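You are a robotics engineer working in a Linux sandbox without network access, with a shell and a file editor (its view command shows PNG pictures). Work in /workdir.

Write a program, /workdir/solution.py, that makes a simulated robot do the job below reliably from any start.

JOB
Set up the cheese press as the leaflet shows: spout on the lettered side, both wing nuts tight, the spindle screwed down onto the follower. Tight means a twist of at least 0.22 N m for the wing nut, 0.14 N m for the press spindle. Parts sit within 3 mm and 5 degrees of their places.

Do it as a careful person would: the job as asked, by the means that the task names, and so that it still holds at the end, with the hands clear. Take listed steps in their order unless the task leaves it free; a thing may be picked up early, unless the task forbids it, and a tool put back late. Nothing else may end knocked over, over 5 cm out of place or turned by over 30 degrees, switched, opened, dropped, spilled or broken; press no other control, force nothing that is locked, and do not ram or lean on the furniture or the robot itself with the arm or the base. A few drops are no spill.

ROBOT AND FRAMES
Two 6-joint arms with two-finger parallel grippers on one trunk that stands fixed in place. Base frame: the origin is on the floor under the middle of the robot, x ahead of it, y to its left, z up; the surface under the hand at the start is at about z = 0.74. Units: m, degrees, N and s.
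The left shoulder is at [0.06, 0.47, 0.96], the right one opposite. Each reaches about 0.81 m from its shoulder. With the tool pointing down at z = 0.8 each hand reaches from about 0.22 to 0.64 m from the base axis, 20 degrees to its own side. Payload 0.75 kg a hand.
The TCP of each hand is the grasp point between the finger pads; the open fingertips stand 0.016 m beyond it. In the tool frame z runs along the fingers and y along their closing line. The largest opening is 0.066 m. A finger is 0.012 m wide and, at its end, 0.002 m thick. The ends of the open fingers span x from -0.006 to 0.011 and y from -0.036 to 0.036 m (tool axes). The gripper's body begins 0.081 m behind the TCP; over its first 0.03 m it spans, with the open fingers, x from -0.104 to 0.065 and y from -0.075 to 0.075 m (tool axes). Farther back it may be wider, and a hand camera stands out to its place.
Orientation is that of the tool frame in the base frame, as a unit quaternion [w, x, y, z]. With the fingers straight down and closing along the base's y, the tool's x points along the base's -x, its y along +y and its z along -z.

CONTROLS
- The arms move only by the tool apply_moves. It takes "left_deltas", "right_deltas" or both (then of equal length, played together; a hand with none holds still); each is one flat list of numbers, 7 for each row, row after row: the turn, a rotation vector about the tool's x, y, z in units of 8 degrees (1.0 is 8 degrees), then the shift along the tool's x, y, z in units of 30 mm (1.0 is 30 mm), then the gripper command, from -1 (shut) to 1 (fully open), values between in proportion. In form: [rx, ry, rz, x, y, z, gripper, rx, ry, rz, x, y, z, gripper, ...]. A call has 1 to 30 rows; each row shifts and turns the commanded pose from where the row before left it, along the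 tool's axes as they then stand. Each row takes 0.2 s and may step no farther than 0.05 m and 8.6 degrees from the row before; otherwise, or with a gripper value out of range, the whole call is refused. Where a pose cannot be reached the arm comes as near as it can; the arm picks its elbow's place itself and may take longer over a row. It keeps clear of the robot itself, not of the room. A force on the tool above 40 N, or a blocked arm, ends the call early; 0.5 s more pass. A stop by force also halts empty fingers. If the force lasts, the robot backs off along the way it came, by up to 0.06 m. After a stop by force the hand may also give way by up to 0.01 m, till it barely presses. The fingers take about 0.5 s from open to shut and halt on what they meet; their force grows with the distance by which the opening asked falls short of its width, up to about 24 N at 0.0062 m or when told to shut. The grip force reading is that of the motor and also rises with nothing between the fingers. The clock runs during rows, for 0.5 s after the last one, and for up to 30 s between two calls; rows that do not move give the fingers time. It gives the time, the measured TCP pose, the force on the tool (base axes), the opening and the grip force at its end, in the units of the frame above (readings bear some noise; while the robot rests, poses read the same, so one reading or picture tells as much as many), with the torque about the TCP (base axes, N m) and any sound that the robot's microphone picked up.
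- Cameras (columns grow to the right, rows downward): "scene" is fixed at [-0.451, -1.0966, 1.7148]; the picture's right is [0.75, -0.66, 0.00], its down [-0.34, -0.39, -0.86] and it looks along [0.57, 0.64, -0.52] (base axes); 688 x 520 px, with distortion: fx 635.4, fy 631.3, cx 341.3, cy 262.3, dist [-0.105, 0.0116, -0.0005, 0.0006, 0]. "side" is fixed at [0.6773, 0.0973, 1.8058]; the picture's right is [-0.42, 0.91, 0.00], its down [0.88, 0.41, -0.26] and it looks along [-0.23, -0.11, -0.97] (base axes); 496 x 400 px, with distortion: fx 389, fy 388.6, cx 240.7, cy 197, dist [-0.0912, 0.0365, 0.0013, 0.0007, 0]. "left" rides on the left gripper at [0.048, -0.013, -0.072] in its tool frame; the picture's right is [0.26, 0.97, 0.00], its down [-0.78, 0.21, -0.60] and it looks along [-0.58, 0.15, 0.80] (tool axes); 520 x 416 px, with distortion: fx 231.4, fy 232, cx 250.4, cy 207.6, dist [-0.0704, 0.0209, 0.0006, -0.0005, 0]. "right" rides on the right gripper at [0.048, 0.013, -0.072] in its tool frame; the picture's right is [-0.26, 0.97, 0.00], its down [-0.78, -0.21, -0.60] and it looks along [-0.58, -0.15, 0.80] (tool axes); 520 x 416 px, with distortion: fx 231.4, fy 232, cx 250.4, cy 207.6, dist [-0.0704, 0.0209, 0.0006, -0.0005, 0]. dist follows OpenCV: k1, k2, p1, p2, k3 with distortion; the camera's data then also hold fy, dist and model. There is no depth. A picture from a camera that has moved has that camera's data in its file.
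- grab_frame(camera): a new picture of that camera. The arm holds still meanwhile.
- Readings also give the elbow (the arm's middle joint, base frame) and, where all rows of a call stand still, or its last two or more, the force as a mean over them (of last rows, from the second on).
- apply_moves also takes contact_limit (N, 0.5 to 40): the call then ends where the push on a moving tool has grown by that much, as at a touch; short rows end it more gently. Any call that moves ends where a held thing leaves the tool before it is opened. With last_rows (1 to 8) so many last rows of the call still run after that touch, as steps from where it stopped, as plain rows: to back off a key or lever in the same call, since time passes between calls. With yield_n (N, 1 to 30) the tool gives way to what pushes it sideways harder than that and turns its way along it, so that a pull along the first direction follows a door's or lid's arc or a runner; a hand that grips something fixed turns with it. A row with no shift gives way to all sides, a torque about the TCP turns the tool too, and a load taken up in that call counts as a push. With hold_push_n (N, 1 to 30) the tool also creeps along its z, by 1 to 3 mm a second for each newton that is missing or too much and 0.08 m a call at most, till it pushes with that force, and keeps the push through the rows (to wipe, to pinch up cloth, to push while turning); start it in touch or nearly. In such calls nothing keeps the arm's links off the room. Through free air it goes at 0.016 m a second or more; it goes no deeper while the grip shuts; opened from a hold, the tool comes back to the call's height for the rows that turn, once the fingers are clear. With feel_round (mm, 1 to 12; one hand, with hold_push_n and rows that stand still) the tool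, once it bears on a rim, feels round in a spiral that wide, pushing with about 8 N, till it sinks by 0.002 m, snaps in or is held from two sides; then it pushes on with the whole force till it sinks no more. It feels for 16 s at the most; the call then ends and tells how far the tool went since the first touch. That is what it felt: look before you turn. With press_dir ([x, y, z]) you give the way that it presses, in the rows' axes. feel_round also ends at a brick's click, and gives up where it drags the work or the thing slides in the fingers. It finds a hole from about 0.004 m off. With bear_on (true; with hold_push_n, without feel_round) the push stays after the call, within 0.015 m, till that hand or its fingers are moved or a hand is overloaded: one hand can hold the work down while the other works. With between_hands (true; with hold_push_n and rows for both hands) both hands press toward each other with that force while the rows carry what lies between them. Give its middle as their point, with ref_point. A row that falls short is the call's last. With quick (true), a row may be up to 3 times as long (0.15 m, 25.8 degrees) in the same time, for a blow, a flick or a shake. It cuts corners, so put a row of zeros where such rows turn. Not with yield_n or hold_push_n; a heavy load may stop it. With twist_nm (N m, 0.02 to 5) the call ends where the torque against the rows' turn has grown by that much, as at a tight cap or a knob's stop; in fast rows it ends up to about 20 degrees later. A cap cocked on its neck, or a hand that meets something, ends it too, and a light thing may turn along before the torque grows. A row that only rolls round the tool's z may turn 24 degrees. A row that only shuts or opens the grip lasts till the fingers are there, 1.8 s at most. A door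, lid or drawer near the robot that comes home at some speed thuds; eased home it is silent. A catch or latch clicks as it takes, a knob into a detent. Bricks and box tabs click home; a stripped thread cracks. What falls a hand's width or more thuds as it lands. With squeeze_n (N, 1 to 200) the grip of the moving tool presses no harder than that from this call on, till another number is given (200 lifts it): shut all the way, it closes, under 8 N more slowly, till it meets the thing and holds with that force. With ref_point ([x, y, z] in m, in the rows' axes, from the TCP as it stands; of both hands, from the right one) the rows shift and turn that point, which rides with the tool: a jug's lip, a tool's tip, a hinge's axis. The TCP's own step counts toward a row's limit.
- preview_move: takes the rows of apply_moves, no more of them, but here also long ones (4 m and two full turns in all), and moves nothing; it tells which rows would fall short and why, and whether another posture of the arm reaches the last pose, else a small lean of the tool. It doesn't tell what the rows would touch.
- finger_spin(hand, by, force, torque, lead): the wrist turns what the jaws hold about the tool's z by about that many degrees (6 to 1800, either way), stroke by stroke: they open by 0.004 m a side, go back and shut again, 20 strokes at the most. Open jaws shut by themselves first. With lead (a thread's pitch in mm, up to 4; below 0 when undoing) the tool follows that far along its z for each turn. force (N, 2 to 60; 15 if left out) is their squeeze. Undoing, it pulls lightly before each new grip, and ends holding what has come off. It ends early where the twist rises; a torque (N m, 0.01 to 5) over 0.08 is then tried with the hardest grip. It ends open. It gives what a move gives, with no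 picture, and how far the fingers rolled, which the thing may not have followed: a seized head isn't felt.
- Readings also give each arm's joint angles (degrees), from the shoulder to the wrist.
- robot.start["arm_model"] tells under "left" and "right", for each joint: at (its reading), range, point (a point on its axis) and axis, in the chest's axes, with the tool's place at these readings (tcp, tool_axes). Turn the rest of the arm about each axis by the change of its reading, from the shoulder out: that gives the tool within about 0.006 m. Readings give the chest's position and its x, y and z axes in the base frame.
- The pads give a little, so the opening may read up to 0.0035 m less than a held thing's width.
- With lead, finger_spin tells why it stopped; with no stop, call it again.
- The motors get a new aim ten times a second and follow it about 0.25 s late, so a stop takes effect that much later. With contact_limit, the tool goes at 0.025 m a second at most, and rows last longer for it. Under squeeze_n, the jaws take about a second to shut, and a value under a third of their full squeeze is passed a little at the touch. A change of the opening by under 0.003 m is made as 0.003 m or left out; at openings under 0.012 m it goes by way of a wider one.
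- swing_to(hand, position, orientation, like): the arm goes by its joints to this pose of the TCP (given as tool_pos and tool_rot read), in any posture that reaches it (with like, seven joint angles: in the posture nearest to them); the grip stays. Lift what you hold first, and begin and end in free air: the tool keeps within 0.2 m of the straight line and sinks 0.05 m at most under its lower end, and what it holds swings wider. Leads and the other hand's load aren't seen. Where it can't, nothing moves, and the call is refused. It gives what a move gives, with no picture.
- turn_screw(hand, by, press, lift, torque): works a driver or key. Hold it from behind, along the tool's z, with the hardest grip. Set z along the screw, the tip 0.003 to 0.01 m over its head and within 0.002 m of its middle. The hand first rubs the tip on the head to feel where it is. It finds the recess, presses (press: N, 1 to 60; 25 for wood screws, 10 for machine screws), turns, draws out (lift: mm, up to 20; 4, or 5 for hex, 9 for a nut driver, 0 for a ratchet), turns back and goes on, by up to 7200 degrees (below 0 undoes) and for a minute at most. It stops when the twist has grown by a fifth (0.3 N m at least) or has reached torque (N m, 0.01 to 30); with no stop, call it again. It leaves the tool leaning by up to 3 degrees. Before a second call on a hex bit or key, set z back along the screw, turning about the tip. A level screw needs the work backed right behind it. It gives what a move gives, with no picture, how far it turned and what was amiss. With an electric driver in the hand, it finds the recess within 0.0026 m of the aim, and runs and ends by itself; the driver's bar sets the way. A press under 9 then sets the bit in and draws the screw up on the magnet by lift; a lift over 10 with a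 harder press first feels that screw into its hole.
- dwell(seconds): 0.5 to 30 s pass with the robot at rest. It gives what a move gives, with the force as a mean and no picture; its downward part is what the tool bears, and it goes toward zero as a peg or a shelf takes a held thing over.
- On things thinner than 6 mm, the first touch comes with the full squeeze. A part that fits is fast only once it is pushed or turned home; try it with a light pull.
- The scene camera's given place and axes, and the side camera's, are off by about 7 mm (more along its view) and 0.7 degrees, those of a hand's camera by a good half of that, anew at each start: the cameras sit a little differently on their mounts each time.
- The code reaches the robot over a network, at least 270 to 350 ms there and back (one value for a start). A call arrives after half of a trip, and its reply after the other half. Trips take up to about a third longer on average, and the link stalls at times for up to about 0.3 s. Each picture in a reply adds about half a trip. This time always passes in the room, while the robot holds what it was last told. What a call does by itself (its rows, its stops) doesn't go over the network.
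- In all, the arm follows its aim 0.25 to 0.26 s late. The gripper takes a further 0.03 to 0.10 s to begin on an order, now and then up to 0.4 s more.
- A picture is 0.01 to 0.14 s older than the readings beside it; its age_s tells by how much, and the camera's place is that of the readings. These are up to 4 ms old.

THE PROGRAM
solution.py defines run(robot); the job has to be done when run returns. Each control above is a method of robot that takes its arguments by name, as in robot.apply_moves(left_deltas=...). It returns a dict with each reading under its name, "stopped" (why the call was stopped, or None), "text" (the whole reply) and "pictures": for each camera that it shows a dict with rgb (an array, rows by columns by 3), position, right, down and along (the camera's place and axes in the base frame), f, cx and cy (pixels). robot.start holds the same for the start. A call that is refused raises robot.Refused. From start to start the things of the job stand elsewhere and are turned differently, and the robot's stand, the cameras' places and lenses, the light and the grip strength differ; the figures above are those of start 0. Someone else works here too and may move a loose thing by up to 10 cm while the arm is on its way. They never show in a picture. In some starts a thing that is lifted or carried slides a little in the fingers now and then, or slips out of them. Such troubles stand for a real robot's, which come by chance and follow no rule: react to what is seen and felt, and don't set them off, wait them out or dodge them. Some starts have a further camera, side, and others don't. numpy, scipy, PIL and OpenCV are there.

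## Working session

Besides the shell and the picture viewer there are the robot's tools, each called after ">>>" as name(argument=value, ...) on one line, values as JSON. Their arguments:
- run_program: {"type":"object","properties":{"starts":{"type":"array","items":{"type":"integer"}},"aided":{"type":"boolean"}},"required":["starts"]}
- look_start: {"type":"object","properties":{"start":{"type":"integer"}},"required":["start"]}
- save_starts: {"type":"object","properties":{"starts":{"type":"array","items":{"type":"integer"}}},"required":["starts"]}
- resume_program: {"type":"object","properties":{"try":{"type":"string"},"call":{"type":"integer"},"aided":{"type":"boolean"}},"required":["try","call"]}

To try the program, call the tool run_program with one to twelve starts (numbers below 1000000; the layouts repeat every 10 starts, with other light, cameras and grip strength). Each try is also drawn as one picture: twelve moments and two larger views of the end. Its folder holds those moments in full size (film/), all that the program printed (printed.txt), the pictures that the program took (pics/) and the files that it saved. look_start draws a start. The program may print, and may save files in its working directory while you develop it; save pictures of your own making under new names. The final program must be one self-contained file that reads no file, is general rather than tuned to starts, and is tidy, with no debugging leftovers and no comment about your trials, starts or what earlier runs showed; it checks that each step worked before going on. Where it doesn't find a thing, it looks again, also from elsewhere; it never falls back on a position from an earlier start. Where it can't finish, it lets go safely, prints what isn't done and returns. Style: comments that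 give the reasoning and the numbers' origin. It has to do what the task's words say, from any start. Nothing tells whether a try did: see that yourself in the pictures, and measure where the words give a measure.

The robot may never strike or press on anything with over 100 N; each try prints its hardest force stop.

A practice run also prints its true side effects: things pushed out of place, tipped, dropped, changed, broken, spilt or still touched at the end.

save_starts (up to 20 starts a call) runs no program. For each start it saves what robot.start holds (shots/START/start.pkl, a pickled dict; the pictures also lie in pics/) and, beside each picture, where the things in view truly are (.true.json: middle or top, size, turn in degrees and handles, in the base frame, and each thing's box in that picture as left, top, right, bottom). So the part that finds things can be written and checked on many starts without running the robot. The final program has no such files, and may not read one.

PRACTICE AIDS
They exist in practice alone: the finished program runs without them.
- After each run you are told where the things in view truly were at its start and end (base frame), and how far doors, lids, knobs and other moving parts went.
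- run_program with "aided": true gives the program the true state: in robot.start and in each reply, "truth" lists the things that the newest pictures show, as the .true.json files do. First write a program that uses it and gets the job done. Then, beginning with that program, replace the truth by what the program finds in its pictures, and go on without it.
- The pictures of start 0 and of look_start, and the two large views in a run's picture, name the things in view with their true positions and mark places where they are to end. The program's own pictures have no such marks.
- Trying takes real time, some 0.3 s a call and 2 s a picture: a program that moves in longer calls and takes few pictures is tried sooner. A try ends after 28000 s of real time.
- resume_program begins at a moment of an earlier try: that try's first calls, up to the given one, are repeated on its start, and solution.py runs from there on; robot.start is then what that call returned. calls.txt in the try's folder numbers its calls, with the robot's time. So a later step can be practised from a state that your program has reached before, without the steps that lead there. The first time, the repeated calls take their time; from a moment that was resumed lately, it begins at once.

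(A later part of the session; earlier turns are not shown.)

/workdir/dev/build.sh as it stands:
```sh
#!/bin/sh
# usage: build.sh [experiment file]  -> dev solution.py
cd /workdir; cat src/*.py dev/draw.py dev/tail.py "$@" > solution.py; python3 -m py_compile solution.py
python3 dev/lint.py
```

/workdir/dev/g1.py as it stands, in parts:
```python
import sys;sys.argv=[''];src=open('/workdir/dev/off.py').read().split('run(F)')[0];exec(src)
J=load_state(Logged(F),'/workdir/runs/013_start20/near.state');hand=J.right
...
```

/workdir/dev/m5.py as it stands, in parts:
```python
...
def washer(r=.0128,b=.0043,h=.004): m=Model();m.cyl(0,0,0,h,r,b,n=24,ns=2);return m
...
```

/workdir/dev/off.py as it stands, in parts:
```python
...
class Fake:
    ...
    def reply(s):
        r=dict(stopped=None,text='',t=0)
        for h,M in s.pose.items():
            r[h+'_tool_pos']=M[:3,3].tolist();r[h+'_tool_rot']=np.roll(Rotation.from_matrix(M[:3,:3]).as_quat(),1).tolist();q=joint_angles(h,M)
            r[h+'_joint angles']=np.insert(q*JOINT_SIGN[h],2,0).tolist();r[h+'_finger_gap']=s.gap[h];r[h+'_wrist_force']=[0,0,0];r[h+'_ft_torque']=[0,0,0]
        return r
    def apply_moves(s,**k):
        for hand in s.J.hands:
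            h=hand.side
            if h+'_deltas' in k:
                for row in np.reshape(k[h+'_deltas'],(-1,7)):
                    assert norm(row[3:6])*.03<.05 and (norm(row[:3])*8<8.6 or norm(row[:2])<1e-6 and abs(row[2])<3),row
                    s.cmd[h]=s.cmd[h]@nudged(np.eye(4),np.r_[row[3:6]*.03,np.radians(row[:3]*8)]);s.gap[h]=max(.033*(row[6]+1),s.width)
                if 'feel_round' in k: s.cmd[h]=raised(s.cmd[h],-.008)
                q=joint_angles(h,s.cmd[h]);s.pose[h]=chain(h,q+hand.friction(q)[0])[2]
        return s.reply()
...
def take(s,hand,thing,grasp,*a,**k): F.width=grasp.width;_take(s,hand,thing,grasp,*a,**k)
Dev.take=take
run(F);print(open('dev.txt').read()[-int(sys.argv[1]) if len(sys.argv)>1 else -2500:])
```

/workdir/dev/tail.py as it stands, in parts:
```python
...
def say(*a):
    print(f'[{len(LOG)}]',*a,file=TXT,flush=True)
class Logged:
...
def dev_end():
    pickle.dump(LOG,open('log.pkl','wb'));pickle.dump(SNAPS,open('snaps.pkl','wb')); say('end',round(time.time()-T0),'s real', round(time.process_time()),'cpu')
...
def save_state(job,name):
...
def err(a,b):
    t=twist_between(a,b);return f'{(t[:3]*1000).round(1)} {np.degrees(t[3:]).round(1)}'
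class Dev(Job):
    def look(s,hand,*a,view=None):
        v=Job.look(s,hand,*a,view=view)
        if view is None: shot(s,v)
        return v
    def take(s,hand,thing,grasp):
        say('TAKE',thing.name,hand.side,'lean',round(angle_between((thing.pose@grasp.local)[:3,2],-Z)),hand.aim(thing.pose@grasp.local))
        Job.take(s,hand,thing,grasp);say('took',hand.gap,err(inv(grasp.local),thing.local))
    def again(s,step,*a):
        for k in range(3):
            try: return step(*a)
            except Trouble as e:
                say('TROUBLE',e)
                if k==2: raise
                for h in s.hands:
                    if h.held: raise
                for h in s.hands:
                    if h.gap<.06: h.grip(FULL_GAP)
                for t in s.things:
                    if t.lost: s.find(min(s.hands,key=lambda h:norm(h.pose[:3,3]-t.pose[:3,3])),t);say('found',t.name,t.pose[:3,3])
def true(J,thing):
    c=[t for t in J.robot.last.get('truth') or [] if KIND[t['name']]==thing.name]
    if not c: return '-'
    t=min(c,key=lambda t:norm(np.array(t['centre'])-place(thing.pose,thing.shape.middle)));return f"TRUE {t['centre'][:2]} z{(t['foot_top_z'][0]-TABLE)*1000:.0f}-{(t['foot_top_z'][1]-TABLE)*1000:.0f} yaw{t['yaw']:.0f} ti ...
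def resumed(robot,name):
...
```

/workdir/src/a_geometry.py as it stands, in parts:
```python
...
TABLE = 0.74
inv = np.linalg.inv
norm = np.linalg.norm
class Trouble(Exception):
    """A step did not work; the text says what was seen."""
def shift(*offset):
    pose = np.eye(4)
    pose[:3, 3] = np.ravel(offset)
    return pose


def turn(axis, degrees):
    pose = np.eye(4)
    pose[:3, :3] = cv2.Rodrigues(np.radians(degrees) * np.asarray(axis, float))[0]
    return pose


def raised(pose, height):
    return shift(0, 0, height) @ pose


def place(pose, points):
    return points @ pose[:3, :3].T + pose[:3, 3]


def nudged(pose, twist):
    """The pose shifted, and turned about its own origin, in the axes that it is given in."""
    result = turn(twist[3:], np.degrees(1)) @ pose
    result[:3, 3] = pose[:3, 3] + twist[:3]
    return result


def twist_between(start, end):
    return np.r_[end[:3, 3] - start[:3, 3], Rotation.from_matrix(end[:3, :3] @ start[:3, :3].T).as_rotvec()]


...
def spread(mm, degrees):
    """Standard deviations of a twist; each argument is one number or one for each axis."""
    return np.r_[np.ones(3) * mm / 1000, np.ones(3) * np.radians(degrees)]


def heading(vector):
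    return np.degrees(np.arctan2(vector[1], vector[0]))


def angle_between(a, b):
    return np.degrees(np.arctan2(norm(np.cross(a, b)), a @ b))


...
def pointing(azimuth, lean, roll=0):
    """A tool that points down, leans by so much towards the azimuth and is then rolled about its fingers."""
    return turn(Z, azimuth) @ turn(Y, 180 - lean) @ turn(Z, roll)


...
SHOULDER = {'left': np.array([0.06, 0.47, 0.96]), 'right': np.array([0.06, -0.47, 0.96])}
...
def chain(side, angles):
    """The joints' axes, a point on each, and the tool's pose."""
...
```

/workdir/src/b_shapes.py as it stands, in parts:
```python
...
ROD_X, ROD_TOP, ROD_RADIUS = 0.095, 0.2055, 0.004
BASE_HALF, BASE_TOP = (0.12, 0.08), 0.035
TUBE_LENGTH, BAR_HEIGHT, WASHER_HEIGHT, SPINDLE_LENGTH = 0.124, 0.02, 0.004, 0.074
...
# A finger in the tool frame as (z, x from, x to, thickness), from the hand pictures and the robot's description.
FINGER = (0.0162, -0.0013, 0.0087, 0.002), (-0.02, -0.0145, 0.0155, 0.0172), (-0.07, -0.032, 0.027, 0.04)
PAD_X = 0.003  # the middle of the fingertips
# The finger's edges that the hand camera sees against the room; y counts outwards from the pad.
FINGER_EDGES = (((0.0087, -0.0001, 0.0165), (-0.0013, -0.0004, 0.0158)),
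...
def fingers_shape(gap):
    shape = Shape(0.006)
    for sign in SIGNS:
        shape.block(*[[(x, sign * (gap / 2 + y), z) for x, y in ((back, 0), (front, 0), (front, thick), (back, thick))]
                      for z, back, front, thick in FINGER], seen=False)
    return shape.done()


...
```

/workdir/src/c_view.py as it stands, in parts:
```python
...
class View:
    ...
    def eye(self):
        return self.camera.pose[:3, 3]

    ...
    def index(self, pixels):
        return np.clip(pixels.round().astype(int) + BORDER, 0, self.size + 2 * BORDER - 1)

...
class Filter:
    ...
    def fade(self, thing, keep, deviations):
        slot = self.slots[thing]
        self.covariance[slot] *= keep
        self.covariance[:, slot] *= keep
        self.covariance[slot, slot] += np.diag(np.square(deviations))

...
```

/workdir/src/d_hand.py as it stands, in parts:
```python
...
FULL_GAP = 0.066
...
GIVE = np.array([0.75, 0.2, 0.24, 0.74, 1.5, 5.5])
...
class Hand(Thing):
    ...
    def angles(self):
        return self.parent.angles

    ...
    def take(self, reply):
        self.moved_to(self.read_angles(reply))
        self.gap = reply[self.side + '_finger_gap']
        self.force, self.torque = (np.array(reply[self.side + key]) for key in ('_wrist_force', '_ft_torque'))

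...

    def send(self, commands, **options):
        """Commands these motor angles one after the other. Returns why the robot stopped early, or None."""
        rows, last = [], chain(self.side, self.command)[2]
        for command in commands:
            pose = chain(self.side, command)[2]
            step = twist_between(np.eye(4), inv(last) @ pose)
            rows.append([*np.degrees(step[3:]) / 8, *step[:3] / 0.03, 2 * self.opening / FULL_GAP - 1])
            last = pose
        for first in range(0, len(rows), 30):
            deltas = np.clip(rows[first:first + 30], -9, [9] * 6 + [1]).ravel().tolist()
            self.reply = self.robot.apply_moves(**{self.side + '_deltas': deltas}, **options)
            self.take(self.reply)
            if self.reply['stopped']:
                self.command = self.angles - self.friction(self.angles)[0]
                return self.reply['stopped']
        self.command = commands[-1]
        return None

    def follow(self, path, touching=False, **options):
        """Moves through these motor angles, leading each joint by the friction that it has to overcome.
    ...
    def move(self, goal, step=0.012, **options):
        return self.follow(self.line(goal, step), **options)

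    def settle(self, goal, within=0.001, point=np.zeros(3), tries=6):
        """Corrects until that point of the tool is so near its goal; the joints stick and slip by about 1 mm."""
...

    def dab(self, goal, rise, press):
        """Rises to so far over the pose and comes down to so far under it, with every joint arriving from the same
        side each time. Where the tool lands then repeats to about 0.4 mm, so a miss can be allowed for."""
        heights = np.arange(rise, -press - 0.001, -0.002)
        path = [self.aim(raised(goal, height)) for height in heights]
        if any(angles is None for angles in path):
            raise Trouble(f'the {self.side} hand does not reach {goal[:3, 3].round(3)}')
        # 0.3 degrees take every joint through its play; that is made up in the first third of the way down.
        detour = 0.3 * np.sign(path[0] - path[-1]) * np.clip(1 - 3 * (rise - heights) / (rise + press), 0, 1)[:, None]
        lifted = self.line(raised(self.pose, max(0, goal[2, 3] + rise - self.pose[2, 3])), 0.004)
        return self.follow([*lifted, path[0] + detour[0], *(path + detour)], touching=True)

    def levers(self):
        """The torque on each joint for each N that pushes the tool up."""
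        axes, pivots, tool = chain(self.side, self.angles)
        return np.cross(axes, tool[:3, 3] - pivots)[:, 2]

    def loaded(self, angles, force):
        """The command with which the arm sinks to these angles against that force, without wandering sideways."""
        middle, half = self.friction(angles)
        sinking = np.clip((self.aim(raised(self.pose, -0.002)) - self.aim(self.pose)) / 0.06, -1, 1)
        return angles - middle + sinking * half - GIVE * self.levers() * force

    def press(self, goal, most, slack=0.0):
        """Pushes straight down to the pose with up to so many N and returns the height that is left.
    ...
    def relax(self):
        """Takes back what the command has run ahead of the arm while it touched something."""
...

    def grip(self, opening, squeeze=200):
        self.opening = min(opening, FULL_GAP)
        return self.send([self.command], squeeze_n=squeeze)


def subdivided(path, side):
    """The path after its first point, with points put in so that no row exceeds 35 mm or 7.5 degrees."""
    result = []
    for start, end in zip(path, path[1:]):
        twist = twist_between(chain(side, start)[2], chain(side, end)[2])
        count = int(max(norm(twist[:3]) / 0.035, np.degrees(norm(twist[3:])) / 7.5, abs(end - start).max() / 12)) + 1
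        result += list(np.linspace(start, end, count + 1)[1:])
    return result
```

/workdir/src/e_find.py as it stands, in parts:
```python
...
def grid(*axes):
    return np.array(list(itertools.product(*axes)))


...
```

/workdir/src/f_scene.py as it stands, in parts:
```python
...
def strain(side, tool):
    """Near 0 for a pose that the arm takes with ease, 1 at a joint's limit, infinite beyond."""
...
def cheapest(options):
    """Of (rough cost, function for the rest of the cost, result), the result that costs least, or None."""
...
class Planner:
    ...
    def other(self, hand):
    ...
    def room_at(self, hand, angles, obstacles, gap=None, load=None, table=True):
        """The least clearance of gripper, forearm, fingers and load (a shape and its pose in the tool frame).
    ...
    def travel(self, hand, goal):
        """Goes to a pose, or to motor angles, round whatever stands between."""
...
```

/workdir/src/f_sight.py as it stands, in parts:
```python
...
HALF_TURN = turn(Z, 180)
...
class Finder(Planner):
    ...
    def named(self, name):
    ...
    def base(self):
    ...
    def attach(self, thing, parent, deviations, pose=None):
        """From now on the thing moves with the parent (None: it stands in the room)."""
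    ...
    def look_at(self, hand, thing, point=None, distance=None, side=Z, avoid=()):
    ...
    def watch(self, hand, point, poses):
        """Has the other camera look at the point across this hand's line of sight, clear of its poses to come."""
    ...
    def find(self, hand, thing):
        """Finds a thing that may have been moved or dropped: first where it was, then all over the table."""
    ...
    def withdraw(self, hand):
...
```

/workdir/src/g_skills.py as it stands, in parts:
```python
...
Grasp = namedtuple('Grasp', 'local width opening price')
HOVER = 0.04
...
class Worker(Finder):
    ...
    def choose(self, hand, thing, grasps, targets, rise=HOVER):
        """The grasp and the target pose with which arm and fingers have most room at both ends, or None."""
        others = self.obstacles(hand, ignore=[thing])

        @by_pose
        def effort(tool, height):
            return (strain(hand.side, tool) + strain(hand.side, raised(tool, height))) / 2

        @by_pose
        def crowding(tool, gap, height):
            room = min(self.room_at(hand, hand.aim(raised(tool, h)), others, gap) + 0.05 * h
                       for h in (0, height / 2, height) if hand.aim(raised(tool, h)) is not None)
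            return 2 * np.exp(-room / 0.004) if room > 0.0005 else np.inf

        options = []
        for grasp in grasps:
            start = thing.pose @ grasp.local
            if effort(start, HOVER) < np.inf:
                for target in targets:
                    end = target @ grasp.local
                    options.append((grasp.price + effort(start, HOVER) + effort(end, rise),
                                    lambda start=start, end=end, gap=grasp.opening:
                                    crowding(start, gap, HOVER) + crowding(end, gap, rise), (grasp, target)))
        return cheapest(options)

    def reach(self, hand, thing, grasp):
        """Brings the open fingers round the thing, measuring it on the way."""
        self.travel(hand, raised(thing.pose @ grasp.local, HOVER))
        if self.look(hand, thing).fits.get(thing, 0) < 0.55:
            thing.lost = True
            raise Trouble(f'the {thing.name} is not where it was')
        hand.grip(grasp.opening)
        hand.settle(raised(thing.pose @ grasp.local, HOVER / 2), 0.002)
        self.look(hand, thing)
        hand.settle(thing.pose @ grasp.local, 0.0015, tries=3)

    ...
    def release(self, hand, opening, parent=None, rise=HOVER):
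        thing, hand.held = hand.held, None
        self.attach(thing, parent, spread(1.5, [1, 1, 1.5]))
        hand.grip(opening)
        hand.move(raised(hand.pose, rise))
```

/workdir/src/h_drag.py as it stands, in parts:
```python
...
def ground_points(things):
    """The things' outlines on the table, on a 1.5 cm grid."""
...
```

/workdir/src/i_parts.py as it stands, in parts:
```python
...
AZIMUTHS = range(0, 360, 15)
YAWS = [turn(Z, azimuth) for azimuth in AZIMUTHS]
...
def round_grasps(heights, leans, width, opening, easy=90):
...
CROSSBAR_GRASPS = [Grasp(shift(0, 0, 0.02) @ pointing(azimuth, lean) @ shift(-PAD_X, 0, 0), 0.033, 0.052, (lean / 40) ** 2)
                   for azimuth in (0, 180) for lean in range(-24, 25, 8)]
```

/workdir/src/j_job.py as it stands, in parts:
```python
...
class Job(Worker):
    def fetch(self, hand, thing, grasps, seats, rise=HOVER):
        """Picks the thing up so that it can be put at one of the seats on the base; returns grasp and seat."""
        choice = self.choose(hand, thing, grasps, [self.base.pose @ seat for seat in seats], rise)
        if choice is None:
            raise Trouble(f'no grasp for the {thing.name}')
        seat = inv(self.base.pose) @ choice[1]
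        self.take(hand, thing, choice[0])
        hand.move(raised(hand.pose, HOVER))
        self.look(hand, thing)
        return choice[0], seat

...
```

```bash
cd /workdir; python3 - <<'E'
import re
p='src/d_hand.py';s=open(p).read()
old=s[s.index("    def dab(self"):s.index("    def levers(self)")]
new='''    def sinking(self):
        """The degrees by which the joints turn while the tool sinks by 2 mm."""
        return self.line(raised(self.pose, -0.002))[-1] - self.line(self.pose)[-1]

    def dab(self, goal, ways, rise=0.01, press=0.002):
        """Rises to so far over the pose and comes down to so far under it, with the joints arriving in these ways
        (1 or -1). Where the tool lands then repeats to about 0.4 mm, so a miss can be allowed for."""
        heights = np.arange(rise, -press - 0.001, -0.002)
        path = np.array([self.line(raised(goal, height), 1)[-1] for height in heights])
        # 0.3 degrees take every joint through its play; that is made up in the first third of the way down.
        path -= 0.3 * ways * np.clip(1 - 3 * (rise - heights) / (rise + press), 0, 1)[:, None]
        lifted = self.line(raised(self.pose, max(0, goal[2, 3] + rise - self.pose[2, 3])), 0.004)
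        return self.follow([*lifted, path[0], *path], touching=True)

'''
s=s.replace(old,new)
s=s.replace('''        sinking = np.clip((self.aim(raised(self.pose, -0.002)) - self.aim(self.pose)) / 0.06, -1, 1)
        return angles - middle + sinking * half - GIVE * self.levers() * force
''','''        return angles - middle + np.clip(self.sinking() / 0.06, -1, 1) * half - GIVE * self.levers() * force
''')
s=s.replace('''    def send(self, commands, **options):
        """Commands these motor angles one after the other. Returns why the robot stopped early, or None."""
        rows, last = [], chain(self.side, self.command)[2]
        for command in commands:
            pose = chain(self.side, command)[2]
            step = twist_between(np.eye(4), inv(last) @ pose)
            rows.append([*np.degrees(step[3:]) / 8, *step[:3] / 0.03, 2 * self.opening / FULL_GAP - 1])
            last = pose
''','''    def send(self, commands, openings=(), **options):
        """Commands these motor angles one after the other. Returns why the robot stopped early, or None."""
        rows, last = [], chain(self.side, self.command)[2]
        for command, opening in itertools.zip_longest(commands, openings, fillvalue=self.opening):
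            pose = chain(self.side, command)[2]
            step = twist_between(np.eye(4), inv(last) @ pose).round(9)
            rows.append([*np.degrees(step[3:]) / 8, *step[:3] / 0.03, 2 * opening / FULL_GAP - 1])
            last = pose
''')
s=s.replace('''    def grip(self, opening, squeeze=200):
        self.opening = min(opening, FULL_GAP)
        return self.send([self.command], squeeze_n=squeeze)
''','''    def grip(self, opening, squeeze=200):
        self.opening = min(opening, FULL_GAP)
        return self.send([self.command], squeeze_n=squeeze)

    def rolled(self, start, end, step=24):
        """Commands that roll the wrist from so many degrees beyond its present command to so many."""
        count = int(np.ceil(abs(end - start) / step - 1e-6))
        return [self.command + angle * np.eye(6)[5] for angle in np.linspace(start, end, count + 1)[1:]]

    def stroke(self, degrees, opening, **options):
        """Lets go, rolls back by so much, grips again and rolls forward to where the wrist was."""
        back = self.rolled(0, -degrees)
        # The wrist is two rows late; a row that only works the fingers lasts till they are there.
        return self.send([self.command, *back, *back[-1:] * 2, *self.rolled(-degrees, 0)],
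                         [opening] * (len(back) + 2), **options)
''')
open(p,'w').write(s)

p='src/g_skills.py';s=open(p).read()
old=s[s.index("        @by_pose\n        def crowding"):s.index("    def reach(self")]
new='''        @by_pose
        def crowding(tool, width, opening, height):
            room = min(self.room_at(hand, angles, others, gap) + 0.05 * h
                       for h, gap in ((0, width), (0, opening), (height / 2, opening), (height, opening))
                       if (angles := hand.aim(raised(tool, h))) is not None)
            return 2 * np.exp(-room / 0.004) if room > 0.0005 else np.inf

        def crowdings(grasp, start, end):
            first = crowding(start, grasp.width, grasp.opening, HOVER)
            return first if first == np.inf else first + crowding(end, grasp.width, grasp.opening, rise)

        options = []
        for grasp in grasps:
            start = thing.pose @ grasp.local
            if effort(start, HOVER) < np.inf:
                for target in targets:
                    end = target @ grasp.local
                    cost = grasp.price + effort(start, HOVER) + effort(end, rise) + angle_between(target[:3, 2], Z) / 25
                    options.append((cost, functools.partial(crowdings, grasp, start, end), (grasp, target)))
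        return cheapest(options)

'''
s=s.replace(old,new)
s=s.replace('''        hand.grip(opening)
        hand.move(raised(hand.pose, rise))
''','''        hand.grip(opening)
        if rise:
            hand.move(raised(hand.pose, rise))
''')
open(p,'w').write(s)
E
cat >> src/i_parts.py <<'E'
# Only the fingers' last 4 to 6 mm hold the flat washer.
WASHER_GRASPS = [grasp._replace(local=grasp.local @ shift(0, 0, depth - TIP), price=grasp.price - 200 * depth)
                 for grasp in round_grasps([WASHER_HEIGHT / 2], range(0, 30, 5), 0.025, 0.04, 20)
                 for depth in (0.004, 0.0025, 0.001)]
# To turn a part, the wrist's axis has to be its own. The nut is held by its hub, so that the fingers bear
# against the wings as soon as they slip.
NUT_TURNS = [Grasp(shift(0, 0, 0.003 + TIP) @ pointing(azimuth, 0), 0.0155, 0.058, 0) for azimuth in (0, 180)]
SPINDLE_TURNS = [Grasp(shift(0, 0, 0.057 + TIP) @ pointing(azimuth, 0), 0.04, 0.058, 0) for azimuth in range(0, 360, 45)]

# Ways to pinch a part that lies on its side: a point, the closing line, the width, how far the fingertips may
# pass that point, and a price. Nut: wing tips, or the hub's ends. Spindle: the knob's flats, or its ends.
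PINCHES = {'nut': [(0.018 * Z, X, 0.0435, 0.012, 0), (0.0073 * Z, Z, 0.0155, 0.012, 0.5)],
           'spindle': [*[(0.064 * Z, yaw[:3, 0], 0.04, 0.012, 0) for yaw in YAWS[:12:3]], (0.0637 * Z, Z, 0.02, -0.008, 0.5)]}


def low_grasps(thing):
    """Grasps from above that lean about the closing line, and a little across it, as deep as the support allows."""
    floor, grasps = place(thing.pose, thing.shape.skin)[:, 2].min(), []
    for point, line, width, depth, price in PINCHES[thing.name]:
        line, opening = thing.pose[:3, :3] @ line, width + 0.016
        if abs(line[2]) < 0.4:
            for side, lean, cant in itertools.product((-90, 90), range(-50, 51, 5), (0, -10, 10)):
                tool = shift(place(thing.pose, point)) @ pointing(heading(line) + side, lean) @ turn(X, cant)
                tool = tool @ shift(-PAD_X, 0, depth - TIP)
                back = max(0, floor + 0.0012 - place(tool, fingers_shape(opening).skin)[:, 2].min()) / -tool[2, 2]
                if back < max(0, depth - 0.002) + 1e-6:
                    grasps.append(Grasp(inv(thing.pose) @ tool @ shift(0, 0, -back), width, opening,
                                        price + (lean / 50) ** 2 + angle_between(abs(tool[2, 1] - line[2] * np.sign(
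                                            line @ tool[:3, 1])) * Z + X, X) / 20))
    return grasps
E
python3 - <<'E'
p='/workdir/src/i_parts.py';s=open(p).read()
s=s.replace('''                    grasps.append(Grasp(inv(thing.pose) @ tool @ shift(0, 0, -back), width, opening,
                                        price + (lean / 50) ** 2 + angle_between(abs(tool[2, 1] - line[2] * np.sign(
                                            line @ tool[:3, 1])) * Z + X, X) / 20))
''','''                    askew = norm(np.cross(line, tool[:3, 1]))
                    grasps.append(Grasp(inv(thing.pose) @ tool @ shift(0, 0, -back), width, opening,
                                        price + (lean / 50) ** 2 + 3 * askew))
''')
open(p,'w').write(s)
p='/workdir/src/b_shapes.py';s=open(p).read()
s=s.replace('''FINGER = (0.0162, -0.0013, 0.0087, 0.002), (-0.02, -0.0145, 0.0155, 0.0172), (-0.07, -0.032, 0.027, 0.04)
PAD_X = 0.003  # the middle of the fingertips
''','''TIP, PAD_X = 0.0162, 0.003  # where the fingers end, and their middle there
FINGER = (TIP, -0.0013, 0.0087, 0.002), (-0.02, -0.0145, 0.0155, 0.0172), (-0.07, -0.032, 0.027, 0.04)
''')
open(p,'w').write(s)
E
cat > src/k_press.py <<'E'
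# ------------------------------------------------------ what goes onto the rods

TUBE_TOP = BASE_TOP + TUBE_LENGTH
BAR_TOP = TUBE_TOP + BAR_HEIGHT
WASHER_TOP = BAR_TOP + WASHER_HEIGHT
# A hole finds its rod from 1.3 mm off. Where a part looks centred and does not go on, these aims are tried next.
SEARCH = [np.zeros(6)] + [np.r_[place(turn(Z, angle), radius * X), 0, 0, 0]
                          for radius, step in ((0.0013, 72), (0.0024, 45)) for angle in range(0, 360, step)]
FINGERTIPS = shift(PAD_X, 0, TIP)


class Assembler(Job):
    """The right hand puts the parts on, while the left camera watches from the side."""

    def seat(self, rod, height):
        """The pose at this height over the table on one rod (0 or 1), or midway between both (None).

        It goes by the rods' tips, which the pictures show together with the part."""
        tips = np.array([tip.pose[:3, 3] for tip in self.tips])
        pose = self.base.pose @ turn(Z, heading((tips[1] - tips[0]) @ self.base.pose[:3, :3]))
        pose[:3, 3] = tips.mean(0) if rod is None else tips[rod]
        return pose @ shift(0, 0, height - ROD_TOP)

    def height(self, thing):
        return (inv(self.seat(None, 0)) @ thing.pose)[2, 3]

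    def observe(self, thing):
        self.look(self.left, thing)
        self.look(self.right, thing)
        say('  at', thing.name, round(1000 * self.height(thing), 1), self.right.force, self.right.gap, true(self, thing))

    def land(self, thing, rod, yaw, entry, sink, force, span=0.0):
        """Dabs the held thing onto the top at that height till it is centred, and presses it on by so much.

        The span is the distance of its holes from its middle."""
        hand = self.right

        def spot(height, twist=np.zeros(6)):
            return nudged(self.seat(rod, height) @ yaw, twist)

        def goal(height, twist=np.zeros(6)):
            return spot(height, twist) @ inv(thing.local)

        self.travel(hand, goal(entry + 0.02))
        self.look(hand, thing)
        self.watch(hand, spot(entry)[:3, 3], [goal(entry + height) for height in (0.03, -0.02, -0.06)])
        self.look(self.left, thing)
        hand.move(goal(entry + 0.012))
        self.observe(thing)
        ways, allowance = np.sign(hand.sinking()), np.zeros(6)
        for aim in SEARCH:
            for _ in range(8):
                hand.dab(goal(entry, aim + allowance), ways)
                self.observe(thing)
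                miss = twist_between(spot(entry, aim), thing.pose) * [1, 1, 0, 0, 0, span > 0]
                say('peck', err(spot(entry), thing.pose))
                allowance -= 0.75 * miss
                if norm(miss[:2]) + span * abs(miss[5]) < 0.0011 or self.height(thing) < entry - 0.002:
                    break
            hand.press(goal(entry - sink - 0.002), force)
            self.observe(thing)
            say('pressed', err(spot(entry), thing.pose))
            if self.height(thing) < entry - min(0.7 * sink, 0.0045):
                return
            hand.relax()
        raise Trouble(f'the {thing.name} does not go on')

    def push_home(self, thing, rod, height, top, opening):
        """Pushes with the fingertips on the thing's top, beside the rod, till it sits at that height."""
        hand = self.right
        ways = [self.seat(rod, 0) @ pointing(azimuth, lean) for azimuth in AZIMUTHS for lean in (0, 5, 10, 15)]

        def tool(way, level):
            return raised(way, level + top) @ inv(FINGERTIPS)

        start = self.height(thing)
        way = min(ways, key=lambda way: angle_between(way[:3, 2], -Z) / 15 + norm(twist_between(way, hand.pose)[3:])
                  + sum(strain(hand.side, tool(way, level)) for level in (start + 0.012, height)))
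        hand.grip(opening)
        hand.move(tool(way, start + 0.012))
        self.look(hand, thing)
        hand.settle(tool(way, start + 0.006), 0.0015)
        hand.dab(tool(way, start), np.sign(hand.sinking()), 0.006)
        left = hand.press(tool(way, height), 30, 0.003)
        hand.relax()
        self.attach(thing, self.base, spread([1, 1, 2], 1), raised(thing.pose, height + max(left, 0) - start))
        hand.move(raised(hand.pose, 0.06))
        hand.grip(FULL_GAP)
        self.observe(thing)

    def slip_on(self, thing, grasps, rod, height, top, span=0.0):
        """Puts a tube, the crossbar or a washer on its rod or rods, where it is to sit at that height."""
        hand = self.right
        # The fingers carry it down till they are about to meet what it sits on.
        end = max(height + 0.004, ROD_TOP - 0.04)
        middle = inv(self.base.pose) @ self.seat(rod, end)
        grasp, seat = self.fetch(hand, thing, grasps, [middle @ yaw for yaw in YAWS[::12 if span else 1]], ROD_TOP - end + 0.02)
        yaw = inv(middle) @ seat
        self.land(thing, rod, yaw, ROD_TOP, ROD_TOP - end if span else 0.016, 10, span)
        hand.relax()
        self.release(hand, grasp.width + 0.014, self.base, (hand.pose @ FINGERTIPS)[2, 3] and 0.034)
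        self.belief.fade(thing, 1, spread([0, 0, 8], 0))
        self.observe(thing)
        self.push_home(thing, rod, height, top, 0.02 if span else 0.012)

    def spots_for(self, hand, thing, pose, yaws):
        """Free places on the table near the hand for the thing, lying as in the pose and turned by the yaws."""
        poses = []
        for yaw in yaws:
            turned = yaw @ shift(-pose[:3, 3]) @ pose
            middle, bottom = place(turned, thing.shape.middle), place(turned, thing.shape.skin)[:, 2].min()
            poses.append(shift(-middle[0], -middle[1], TABLE - bottom) @ turned)
        near = cKDTree(ground_points([other for other in self.things if other is not thing]))
        spots = [(x, y) for x, y in grid(np.arange(0.28, 0.56, 0.02), np.arange(-0.64, 0.65, 0.02))
                 if 0.33 < norm([x, y] - SHOULDER[hand.side][:2]) < 0.48]
        rooms = np.minimum(near.query(spots)[0], 0.13) - 0.02 * norm(np.array(spots) - thing.pose[:2, 3], axis=1)
        return [shift(*spots[k], 0) @ pose for k in np.argsort(-rooms)[:6:2] for pose in poses]

    def carry(self, hand, thing, grasp, target):
        """Moves the thing to another place on the table."""
        self.take(hand, thing, grasp)
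        hand.move(raised(hand.pose, HOVER))
        self.look(hand, thing)
        self.travel(hand, raised(target, HOVER) @ inv(thing.local))
        self.look(hand, thing)
        say('carry', err(inv(grasp.local), thing.local), true(self, thing))
        tool = target @ inv(thing.local)
        lowest = min(place(target, thing.shape.skin)[:, 2].min(), place(tool, fingers_shape(grasp.opening).skin)[:, 2].min())
        hand.move(raised(tool, TABLE - lowest - 0.001), 0.005, touching=True)
        hand.relax()
        say('down', err(target, thing.pose), hand.force, true(self, thing))
        self.release(hand, grasp.opening)
        hand.grip(FULL_GAP)
        self.find(hand, thing)
        say('found', angle_between(thing.pose[:3, 2], Z), thing.pose[:3, 3], true(self, thing))

    def fetch_nearer(self, hand, thing):
        """Lays a thing that is too far or turned the wrong way down near the arm, with its foot pointing away."""
        spots = [spot for spot in self.spots_for(hand, thing, thing.pose, YAWS)
                 if angle_between(-spot[:3, 2] * [1, 1, 0], (spot[:3, 3] - SHOULDER[hand.side]) * [1, 1, 0]) < 50]
        choice = self.choose(hand, thing, low_grasps(thing), spots)
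        if choice is None:
            raise Trouble(f'no grasp for the {thing.name}')
        self.carry(hand, thing, *choice)

    def stand_up(self, nut):
        """A nut that is let go within 25 degrees of upright falls onto its foot; it tips over from about 40."""
        hand = self.right
        for _ in range(5):
            if angle_between(nut.pose[:3, 2], Z) < 20:
                return
            self.look_at(hand, nut)
            spots = [spot for tilt in (0, 12, -12, 24, -24) for spot in self.spots_for(hand, nut, turn(X, tilt), YAWS[::2])]
            choice = self.choose(hand, nut, [grasp for grasp in low_grasps(nut) if grasp.width > 0.04], spots)
            self.carry(hand, nut, *choice) if choice else self.fetch_nearer(hand, nut)
        raise Trouble('the nut does not stand up')
E
sed -i 's/self.release(hand, grasp.width + 0.014, self.base, (hand.pose @ FINGERTIPS)\[2, 3\] and 0.034)/self.release(hand, grasp.width + 0.014, self.base, 0.034)/' src/k_press.py
sed -i 's/^class Dev(Job):/class Dev(Assembler):/' dev/tail.py
cat > dev/e10.py <<'E'
def turn_test(J,thing,rod,grasps,stroke,seat_h,n):
    hand=J.right
    def rep(tag): say(tag,'roll',hand.angles[5].round(1),'cmd',hand.command[5].round(1),'F',hand.force,'T',hand.torque,'gap',hand.gap,err(J.seat(rod,0),hand.pose),true(J,thing),[v for k,v in hand.reply.items() if 'sound' in k])
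    for k in range(n):
        if k%4==0:
            hand.grip(.058);J.belief.fade(thing,1,spread([.5,.5,2],[1,1,12]));J.look(hand,thing)
            h=J.height(thing);spot=J.seat(rod,h)@turn(Z,heading((inv(J.seat(rod,h))@thing.pose)[:3,0]))
            say('height',round(h*1000,1),err(spot,thing.pose))
            tool=min((spot@g.local for g in grasps),key=lambda T:norm(twist_between(T,hand.pose)[3:]))
            hand.settle(tool,.0012);hand.opening=0;rep('aimed')
        pose=hand.pose;st=hand.stroke(stroke,.058,twist_nm=.1);rep('stroke')
        if st: break
        thing.local=thing.local@shift(0,0,-.00125*stroke/360)
    else: return
    hand.relax();rep('relaxed')
    for k in range(22):
        if hand.command[5]>160: break
        hand.send(hand.rolled(0,4));rep('step')
        if abs(hand.torque[2])>.45: break
    hand.relax();hand.grip(.058);rep('open');hand.move(raised(hand.pose,.04));hand.grip(FULL_GAP);J.look(hand,thing)
def nut(J,thing,rod):
    hand=J.right
    J.again(J.stand_up,thing)
    middle=inv(J.base.pose)@J.seat(rod,ROD_TOP)
    seats=[middle@y for y in YAWS if (a:=hand.aim(J.base.pose@middle@y@NUT_TURNS[0].local)) is not None and -150<a[5]<-120]
    seats+=[s@HALF_TURN for s in seats]
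    grasp,seat=J.again(J.fetch,hand,thing,NUT_TURNS,seats,.02)
    yaw=min((y for y in YAWS if (a:=hand.aim(J.base.pose@middle@y@grasp.local)) is not None),key=lambda y:abs(hand.aim(J.base.pose@middle@y@grasp.local)[5]+140))
    J.land(thing,rod,yaw,ROD_TOP,.003,5)
    J.withdraw(J.left)
    for k in range(4):
        hand.send(hand.rolled(0,60,12));J.look(hand,thing);say('first',hand.angles[5],hand.force,hand.torque,J.height(thing),true(J,thing))
    hand.relax();J.release(hand,.058,J.base,0)
    turn_test(J,thing,rod,NUT_TURNS,180,WASHER_TOP,44)
def spindle(J,thing):
    hand=J.right
    J.again(J.look_at,hand,thing);J.find(hand,thing)
    middle=inv(J.base.pose)@J.seat(None,BAR_TOP-.022);seats=[middle@y for y in YAWS]
    for k in range(2):
        G=[g for g in low_grasps(thing) if g.width>.03]
        if J.choose(hand,thing,G,[J.base.pose@s for s in seats],.045): break
        J.again(J.fetch_nearer,hand,thing)
    grasp,seat=J.fetch(hand,thing,G,seats,.045)
    J.land(thing,None,inv(middle)@seat,BAR_TOP,.03,6)
    hand.relax();J.release(hand,.058,J.base,0);hand.move(hand.pose@shift(0,0,-.04));J.observe(thing);J.withdraw(J.left)
    h=J.height(thing);spot=J.seat(None,h)@turn(Z,heading((inv(J.seat(None,h))@thing.pose)[:3,0]))
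    tool=min((spot@g.local for g in SPINDLE_TURNS if hand.aim(spot@g.local) is not None),key=lambda T:abs(hand.aim(T)[5]-90))
    J.travel(hand,raised(tool,.03));J.look(hand,thing);hand.move(tool)
    turn_test(J,thing,None,SPINDLE_TURNS,180,.142,40)
def run(robot):
    robot=Logged(robot);J=resumed(robot,'tubes');hand=J.right
    W=sorted(J.named('washer'),key=lambda t:t.pose[1,3]);N=sorted(J.named('nut'),key=lambda t:t.pose[0,3])
    try:
        J.again(J.slip_on,J.named('crossbar')[0],CROSSBAR_GRASPS,None,TUBE_TOP,BAR_HEIGHT,ROD_X);J.withdraw(J.left)
        save_state(J,'bar')
        for k in (0,1): J.again(J.slip_on,W[k],WASHER_GRASPS,k,BAR_TOP,WASHER_HEIGHT);J.withdraw(J.left)
        save_state(J,'washers')
        nut(J,N[0],0);save_state(J,'nut1')
        nut(J,N[1],1);save_state(J,'nuts')
        spindle(J,J.named('spindle')[0])
    except Exception: say(traceback.format_exc())
    dev_end()
E
sh dev/build.sh dev/e10.py; cat >> dev/off.py <<'E'
E
python3 - <<'E'
p='/workdir/dev/off.py';s=open(p).read()
s=s.replace("Dev.take=take\n","Dev.take=take\ndef find(s,hand,thing):\n    if thing.name=='nut' and angle_between(thing.pose[:3,2],Z)<40: thing.local=shift(*thing.pose[:2,3],TABLE)@turn(Z,heading(thing.pose[:3,0]))\nDev.find=find\n")
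s=s.replace("norm(row[:2])<1e-6 and abs(row[2])<3","norm(row[:2])<1e-6 and abs(row[2])<=3.0001")
open(p,'w').write(s)
E
time python3 dev/off.py 200000 | grep -v '  press\|  at \|stroke' | cut -c1-170 | tail -90
```

```text
[103] pressed [-0.3 -0.6 -7.9] [-0.2  0.1  0. ]
[105] first -77.01533538399354 [0 0 0] [0 0 0] 0.1978062011095676 -
[106] first -17.015335452553547 [0 0 0] [0 0 0] 0.19778109594300375 -
[107] first 42.984664478886494 [0 0 0] [0 0 0] 0.19778964809152733 -
[108] first 102.98466441032649 [0 0 0] [0 0 0] 0.19782345224787368 -
[111] height 197.8 [-1.  -0.  -0.2] [-0.1  0.3 -0. ]
[111] aimed roll 103.0 cmd 103.0 F [0 0 0] T [0 0 0] gap 0.058 [ -0.7   0.7 216.8] [-172.2  -52.2    0.8] - []
[116] height 195.3 [-1.  -0.1 -0.2] [-0.1  0.3 -0. ]
[117] aimed roll 103.0 cmd 103.0 F [0 0 0] T [0 0 0] gap 0.058 [  0.2   0.8 214.5] [-172.2  -52.2    0.3] - []
[122] height 192.8 [-1.  -0.1 -0.2] [-0.1  0.3 -0. ]
[123] aimed roll 103.0 cmd 103.0 F [0 0 0] T [0 0 0] gap 0.058 [  0.2   0.8 212. ] [-172.2  -52.2    0.3] - []
[128] height 190.3 [-1.  -0.1 -0.2] [-0.1  0.3 -0. ]
[129] aimed roll 103.0 cmd 103.0 F [0 0 0] T [0 0 0] gap 0.058 [  0.2   0.7 209.5] [-172.2  -52.2    0.3] - []
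[134] height 187.8 [-1.1 -0.1 -0.2] [-0.1  0.3 -0. ]
[135] aimed roll 103.0 cmd 103.0 F [0 0 0] T [0 0 0] gap 0.058 [  0.2   0.7 207. ] [-172.2  -52.2    0.3] - []
[140] height 185.3 [-1.1 -0.1 -0.2] [-0.1  0.3 -0. ]
[141] aimed roll 103.0 cmd 103.0 F [0 0 0] T [0 0 0] gap 0.058 [  0.2   0.7 204.5] [-172.2  -52.2    0.3] - []
[146] height 182.8 [-1.1 -0.1 -0.2] [-0.1  0.3 -0. ]
[147] aimed roll 103.0 cmd 103.0 F [0 0 0] T [0 0 0] gap 0.058 [  0.2   0.7 202. ] [-172.2  -52.2    0.3] - []
[152] height 180.3 [-1.1 -0.1 -0.2] [-0.1  0.3 -0. ]
[153] aimed roll 103.0 cmd 103.0 F [0 0 0] T [0 0 0] gap 0.058 [  0.2   0.7 199.5] [-172.2  -52.2    0.3] - []
[158] height 177.8 [-1.1 -0.1 -0.2] [-0.1  0.3 -0. ]
[159] aimed roll 103.0 cmd 103.0 F [0 0 0] T [0 0 0] gap 0.058 [  0.2   0.7 197. ] [-172.2  -52.2    0.3] - []
[164] height 175.3 [-1.1 -0.1 -0.2] [-0.1  0.3 -0. ]
[165] aimed roll 103.0 cmd 103.0 F [0 0 0] T [0 0 0] gap 0.058 [  0.2   0.7 194.5] [-172.2  -52.2    0.3] - []
[170] height 172.8 [-1.1 -0.1 -0.2] [-0.1  0.3 -0. ]
[171] aimed roll 103.0 cmd 103.0 F [0 0 0] T [0 0 0] gap 0.058 [  0.2   0.7 192. ] [-172.2  -52.2    0.3] - []
[175] CHECKPOINT nut1 call 175
[176] TAKE nut right lean 25 [  5.1047  60.2698  52.2498  28.6554  57.0705 108.1198]
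[181] took 0.0435 [-0. -0. -0.] [0. 0. 0.]
[183] carry [-0. -0. -0.] [0. 0. 0.] -
[185] down [ 1.1  0.4 -5.7] [0.  0.1 0.2] [0 0 0] -
[188] found 0.0 [ 0.5188 -0.5356  0.74  ] -
[188] TAKE nut right lean 0 [ -9.3146  39.1449  91.4755   2.34    47.8158 -34.534 ]
[193] took 0.0155 [0. 0. 0.] [ 0. -0. -0.]
[199] peck [-0.4 -1.7 -8. ] [-0.7  0.4 -0.1]
[200] pressed [ -1.1  -1.1 -12. ] [-0.6  0.5 -0. ]
[203] first -72.98656324049963 [0 0 0] [0 0 0] 0.19324236935527617 -
[204] first -12.986563309059633 [0 0 0] [0 0 0] 0.19323220151547627 -
[205] first 47.013436622380354 [0 0 0] [0 0 0] 0.19323750311491994 -
[206] first 107.01343655382036 [0 0 0] [0 0 0] 0.19325485136359688 -
[209] height 193.3 [-1.6 -0.5  0.2] [-0.4  0.7 -0. ]
[210] aimed roll 107.1 cmd 107.1 F [0 0 0] T [0 0 0] gap 0.058 [  0.2   0.8 212.4] [-177.6  -29.2    0.3] - []
[215] height 190.8 [-1.6 -0.5  0.2] [-0.4  0.7 -0. ]
[216] aimed roll 107.1 cmd 107.1 F [0 0 0] T [0 0 0] gap 0.058 [  0.2   0.7 209.9] [-177.6  -29.2    0.3] - []
[221] height 188.3 [-1.7 -0.6  0.2] [-0.4  0.7 -0. ]
[222] aimed roll 107.1 cmd 107.1 F [0 0 0] T [0 0 0] gap 0.058 [  0.2   0.7 207.4] [-177.6  -29.2    0.3] - []
[227] height 185.8 [-1.7 -0.6  0.2] [-0.4  0.7 -0. ]
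[228] aimed roll 107.1 cmd 107.1 F [0 0 0] T [0 0 0] gap 0.058 [  0.2   0.7 204.9] [-177.6  -29.2    0.3] - []
[233] height 183.3 [-1.7 -0.6  0.2] [-0.4  0.7 -0. ]
[234] aimed roll 107.1 cmd 107.1 F [0 0 0] T [0 0 0] gap 0.058 [  0.2   0.7 202.4] [-177.6  -29.2    0.3] - []
[239] height 180.8 [-1.8 -0.6  0.2] [-0.4  0.7 -0. ]
[240] aimed roll 107.1 cmd 107.1 F [0 0 0] T [0 0 0] gap 0.058 [  0.2   0.7 199.9] [-177.6  -29.2    0.3] - []
[245] height 178.3 [-1.8 -0.6  0.2] [-0.4  0.7 -0. ]
[246] aimed roll 107.1 cmd 107.1 F [0 0 0] T [0 0 0] gap 0.058 [  0.2   0.7 197.4] [-177.6  -29.2    0.3] - []
[251] height 175.8 [-1.8 -0.7  0.2] [-0.4  0.7 -0. ]
[252] aimed roll 107.1 cmd 107.1 F [0 0 0] T [0 0 0] gap 0.058 [  0.2   0.7 194.9] [-177.6  -29.2    0.3] - []
[257] height 173.3 [-1.9 -0.7  0.2] [-0.4  0.7 -0. ]
[258] aimed roll 107.1 cmd 107.1 F [0 0 0] T [0 0 0] gap 0.058 [  0.2   0.7 192.4] [-177.6  -29.2    0.3] - []
[263] height 170.8 [-1.9 -0.7  0.2] [-0.4  0.7 -0. ]
[264] aimed roll 107.1 cmd 107.1 F [0 0 0] T [0 0 0] gap 0.058 [  0.2   0.7 189.9] [-177.6  -29.2    0.3] - []
[269] height 168.3 [-1.9 -0.7  0.2] [-0.4  0.7 -0. ]
[270] aimed roll 107.1 cmd 107.1 F [0 0 0] T [0 0 0] gap 0.058 [  0.2   0.7 187.4] [-177.6  -29.2    0.3] - []
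[274] CHECKPOINT nuts call 274
[275] TAKE spindle right lean 30 [25.8449 48.8545 75.5368 -3.6057 24.2485 13.758 ]
[280] took 0.04 [ 0. -0. -0.] [-0.  0.  0.]
[287] peck [-0.1 -1.3 -8.4] [-0.8  0.1  0.3]
[289] pressed [ -0.3  -1.5 -36.6] [-0.8  0.1  0.3]
[298] height 142.4 [-0.2 -1.4  0. ] [-0.8  0.1  0. ]
[298] aimed roll 68.3 cmd 68.3 F [0 0 0] T [0 0 0] gap 0.058 [  0.2   0.8 215.6] [-152.6  -95.4    0.5] - []
[303] height 139.9 [-0.3 -1.5  0. ] [-0.8  0.1  0. ]
[304] aimed roll 68.3 cmd 68.3 F [0 0 0] T [0 0 0] gap 0.058 [  0.2   0.7 213.1] [-152.6  -95.4    0.5] - []
[309] height 137.4 [-0.3 -1.5  0. ] [-0.8  0.1  0. ]
[310] aimed roll 68.3 cmd 68.3 F [0 0 0] T [0 0 0] gap 0.058 [  0.2   0.7 210.6] [-152.6  -95.4    0.5] - []
[315] height 134.9 [-0.3 -1.5  0. ] [-0.8  0.1  0. ]
[316] aimed roll 68.3 cmd 68.3 F [0 0 0] T [0 0 0] gap 0.058 [  0.2   0.7 208.1] [-152.6  -95.4    0.5] - []
[321] height 132.4 [-0.3 -1.6  0. ] [-0.8  0.1  0. ]
[322] aimed roll 68.3 cmd 68.3 F [0 0 0] T [0 0 0] gap 0.058 [  0.2   0.7 205.6] [-152.6  -95.4    0.5] - []
[327] height 129.9 [-0.3 -1.6  0. ] [-0.8  0.1  0. ]
[328] aimed roll 68.3 cmd 68.3 F [0 0 0] T [0 0 0] gap 0.058 [  0.2   0.7 203.1] [-152.6  -95.4    0.5] - []
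[333] height 127.4 [-0.3 -1.7  0. ] [-0.8  0.1  0. ]
[334] aimed roll 68.3 cmd 68.3 F [0 0 0] T [0 0 0] gap 0.058 [  0.2   0.7 200.6] [-152.6  -95.4    0.5] - []
[339] height 124.9 [-0.3 -1.7  0. ] [-0.8  0.1  0. ]
[340] aimed roll 68.3 cmd 68.3 F [0 0 0] T [0 0 0] gap 0.058 [  0.2   0.7 198.1] [-152.6  -95.4    0.5] - []
[345] height 122.4 [-0.3 -1.7  0. ] [-0.8  0.1  0. ]
[346] aimed roll 68.3 cmd 68.3 F [0 0 0] T [0 0 0] gap 0.058 [  0.2   0.7 195.6] [-152.6  -95.4    0.5] - []
[351] height 119.9 [-0.3 -1.8  0. ] [-0.8  0.1  0. ]
[352] aimed roll 68.3 cmd 68.3 F [0 0 0] T [0 0 0] gap 0.058 [  0.2   0.7 193.1] [-152.6  -95.4    0.5] - []
[356] end 64 s real 64 cpu

real	1m4.868s
user	1m4.060s
sys	0m0.142s
```

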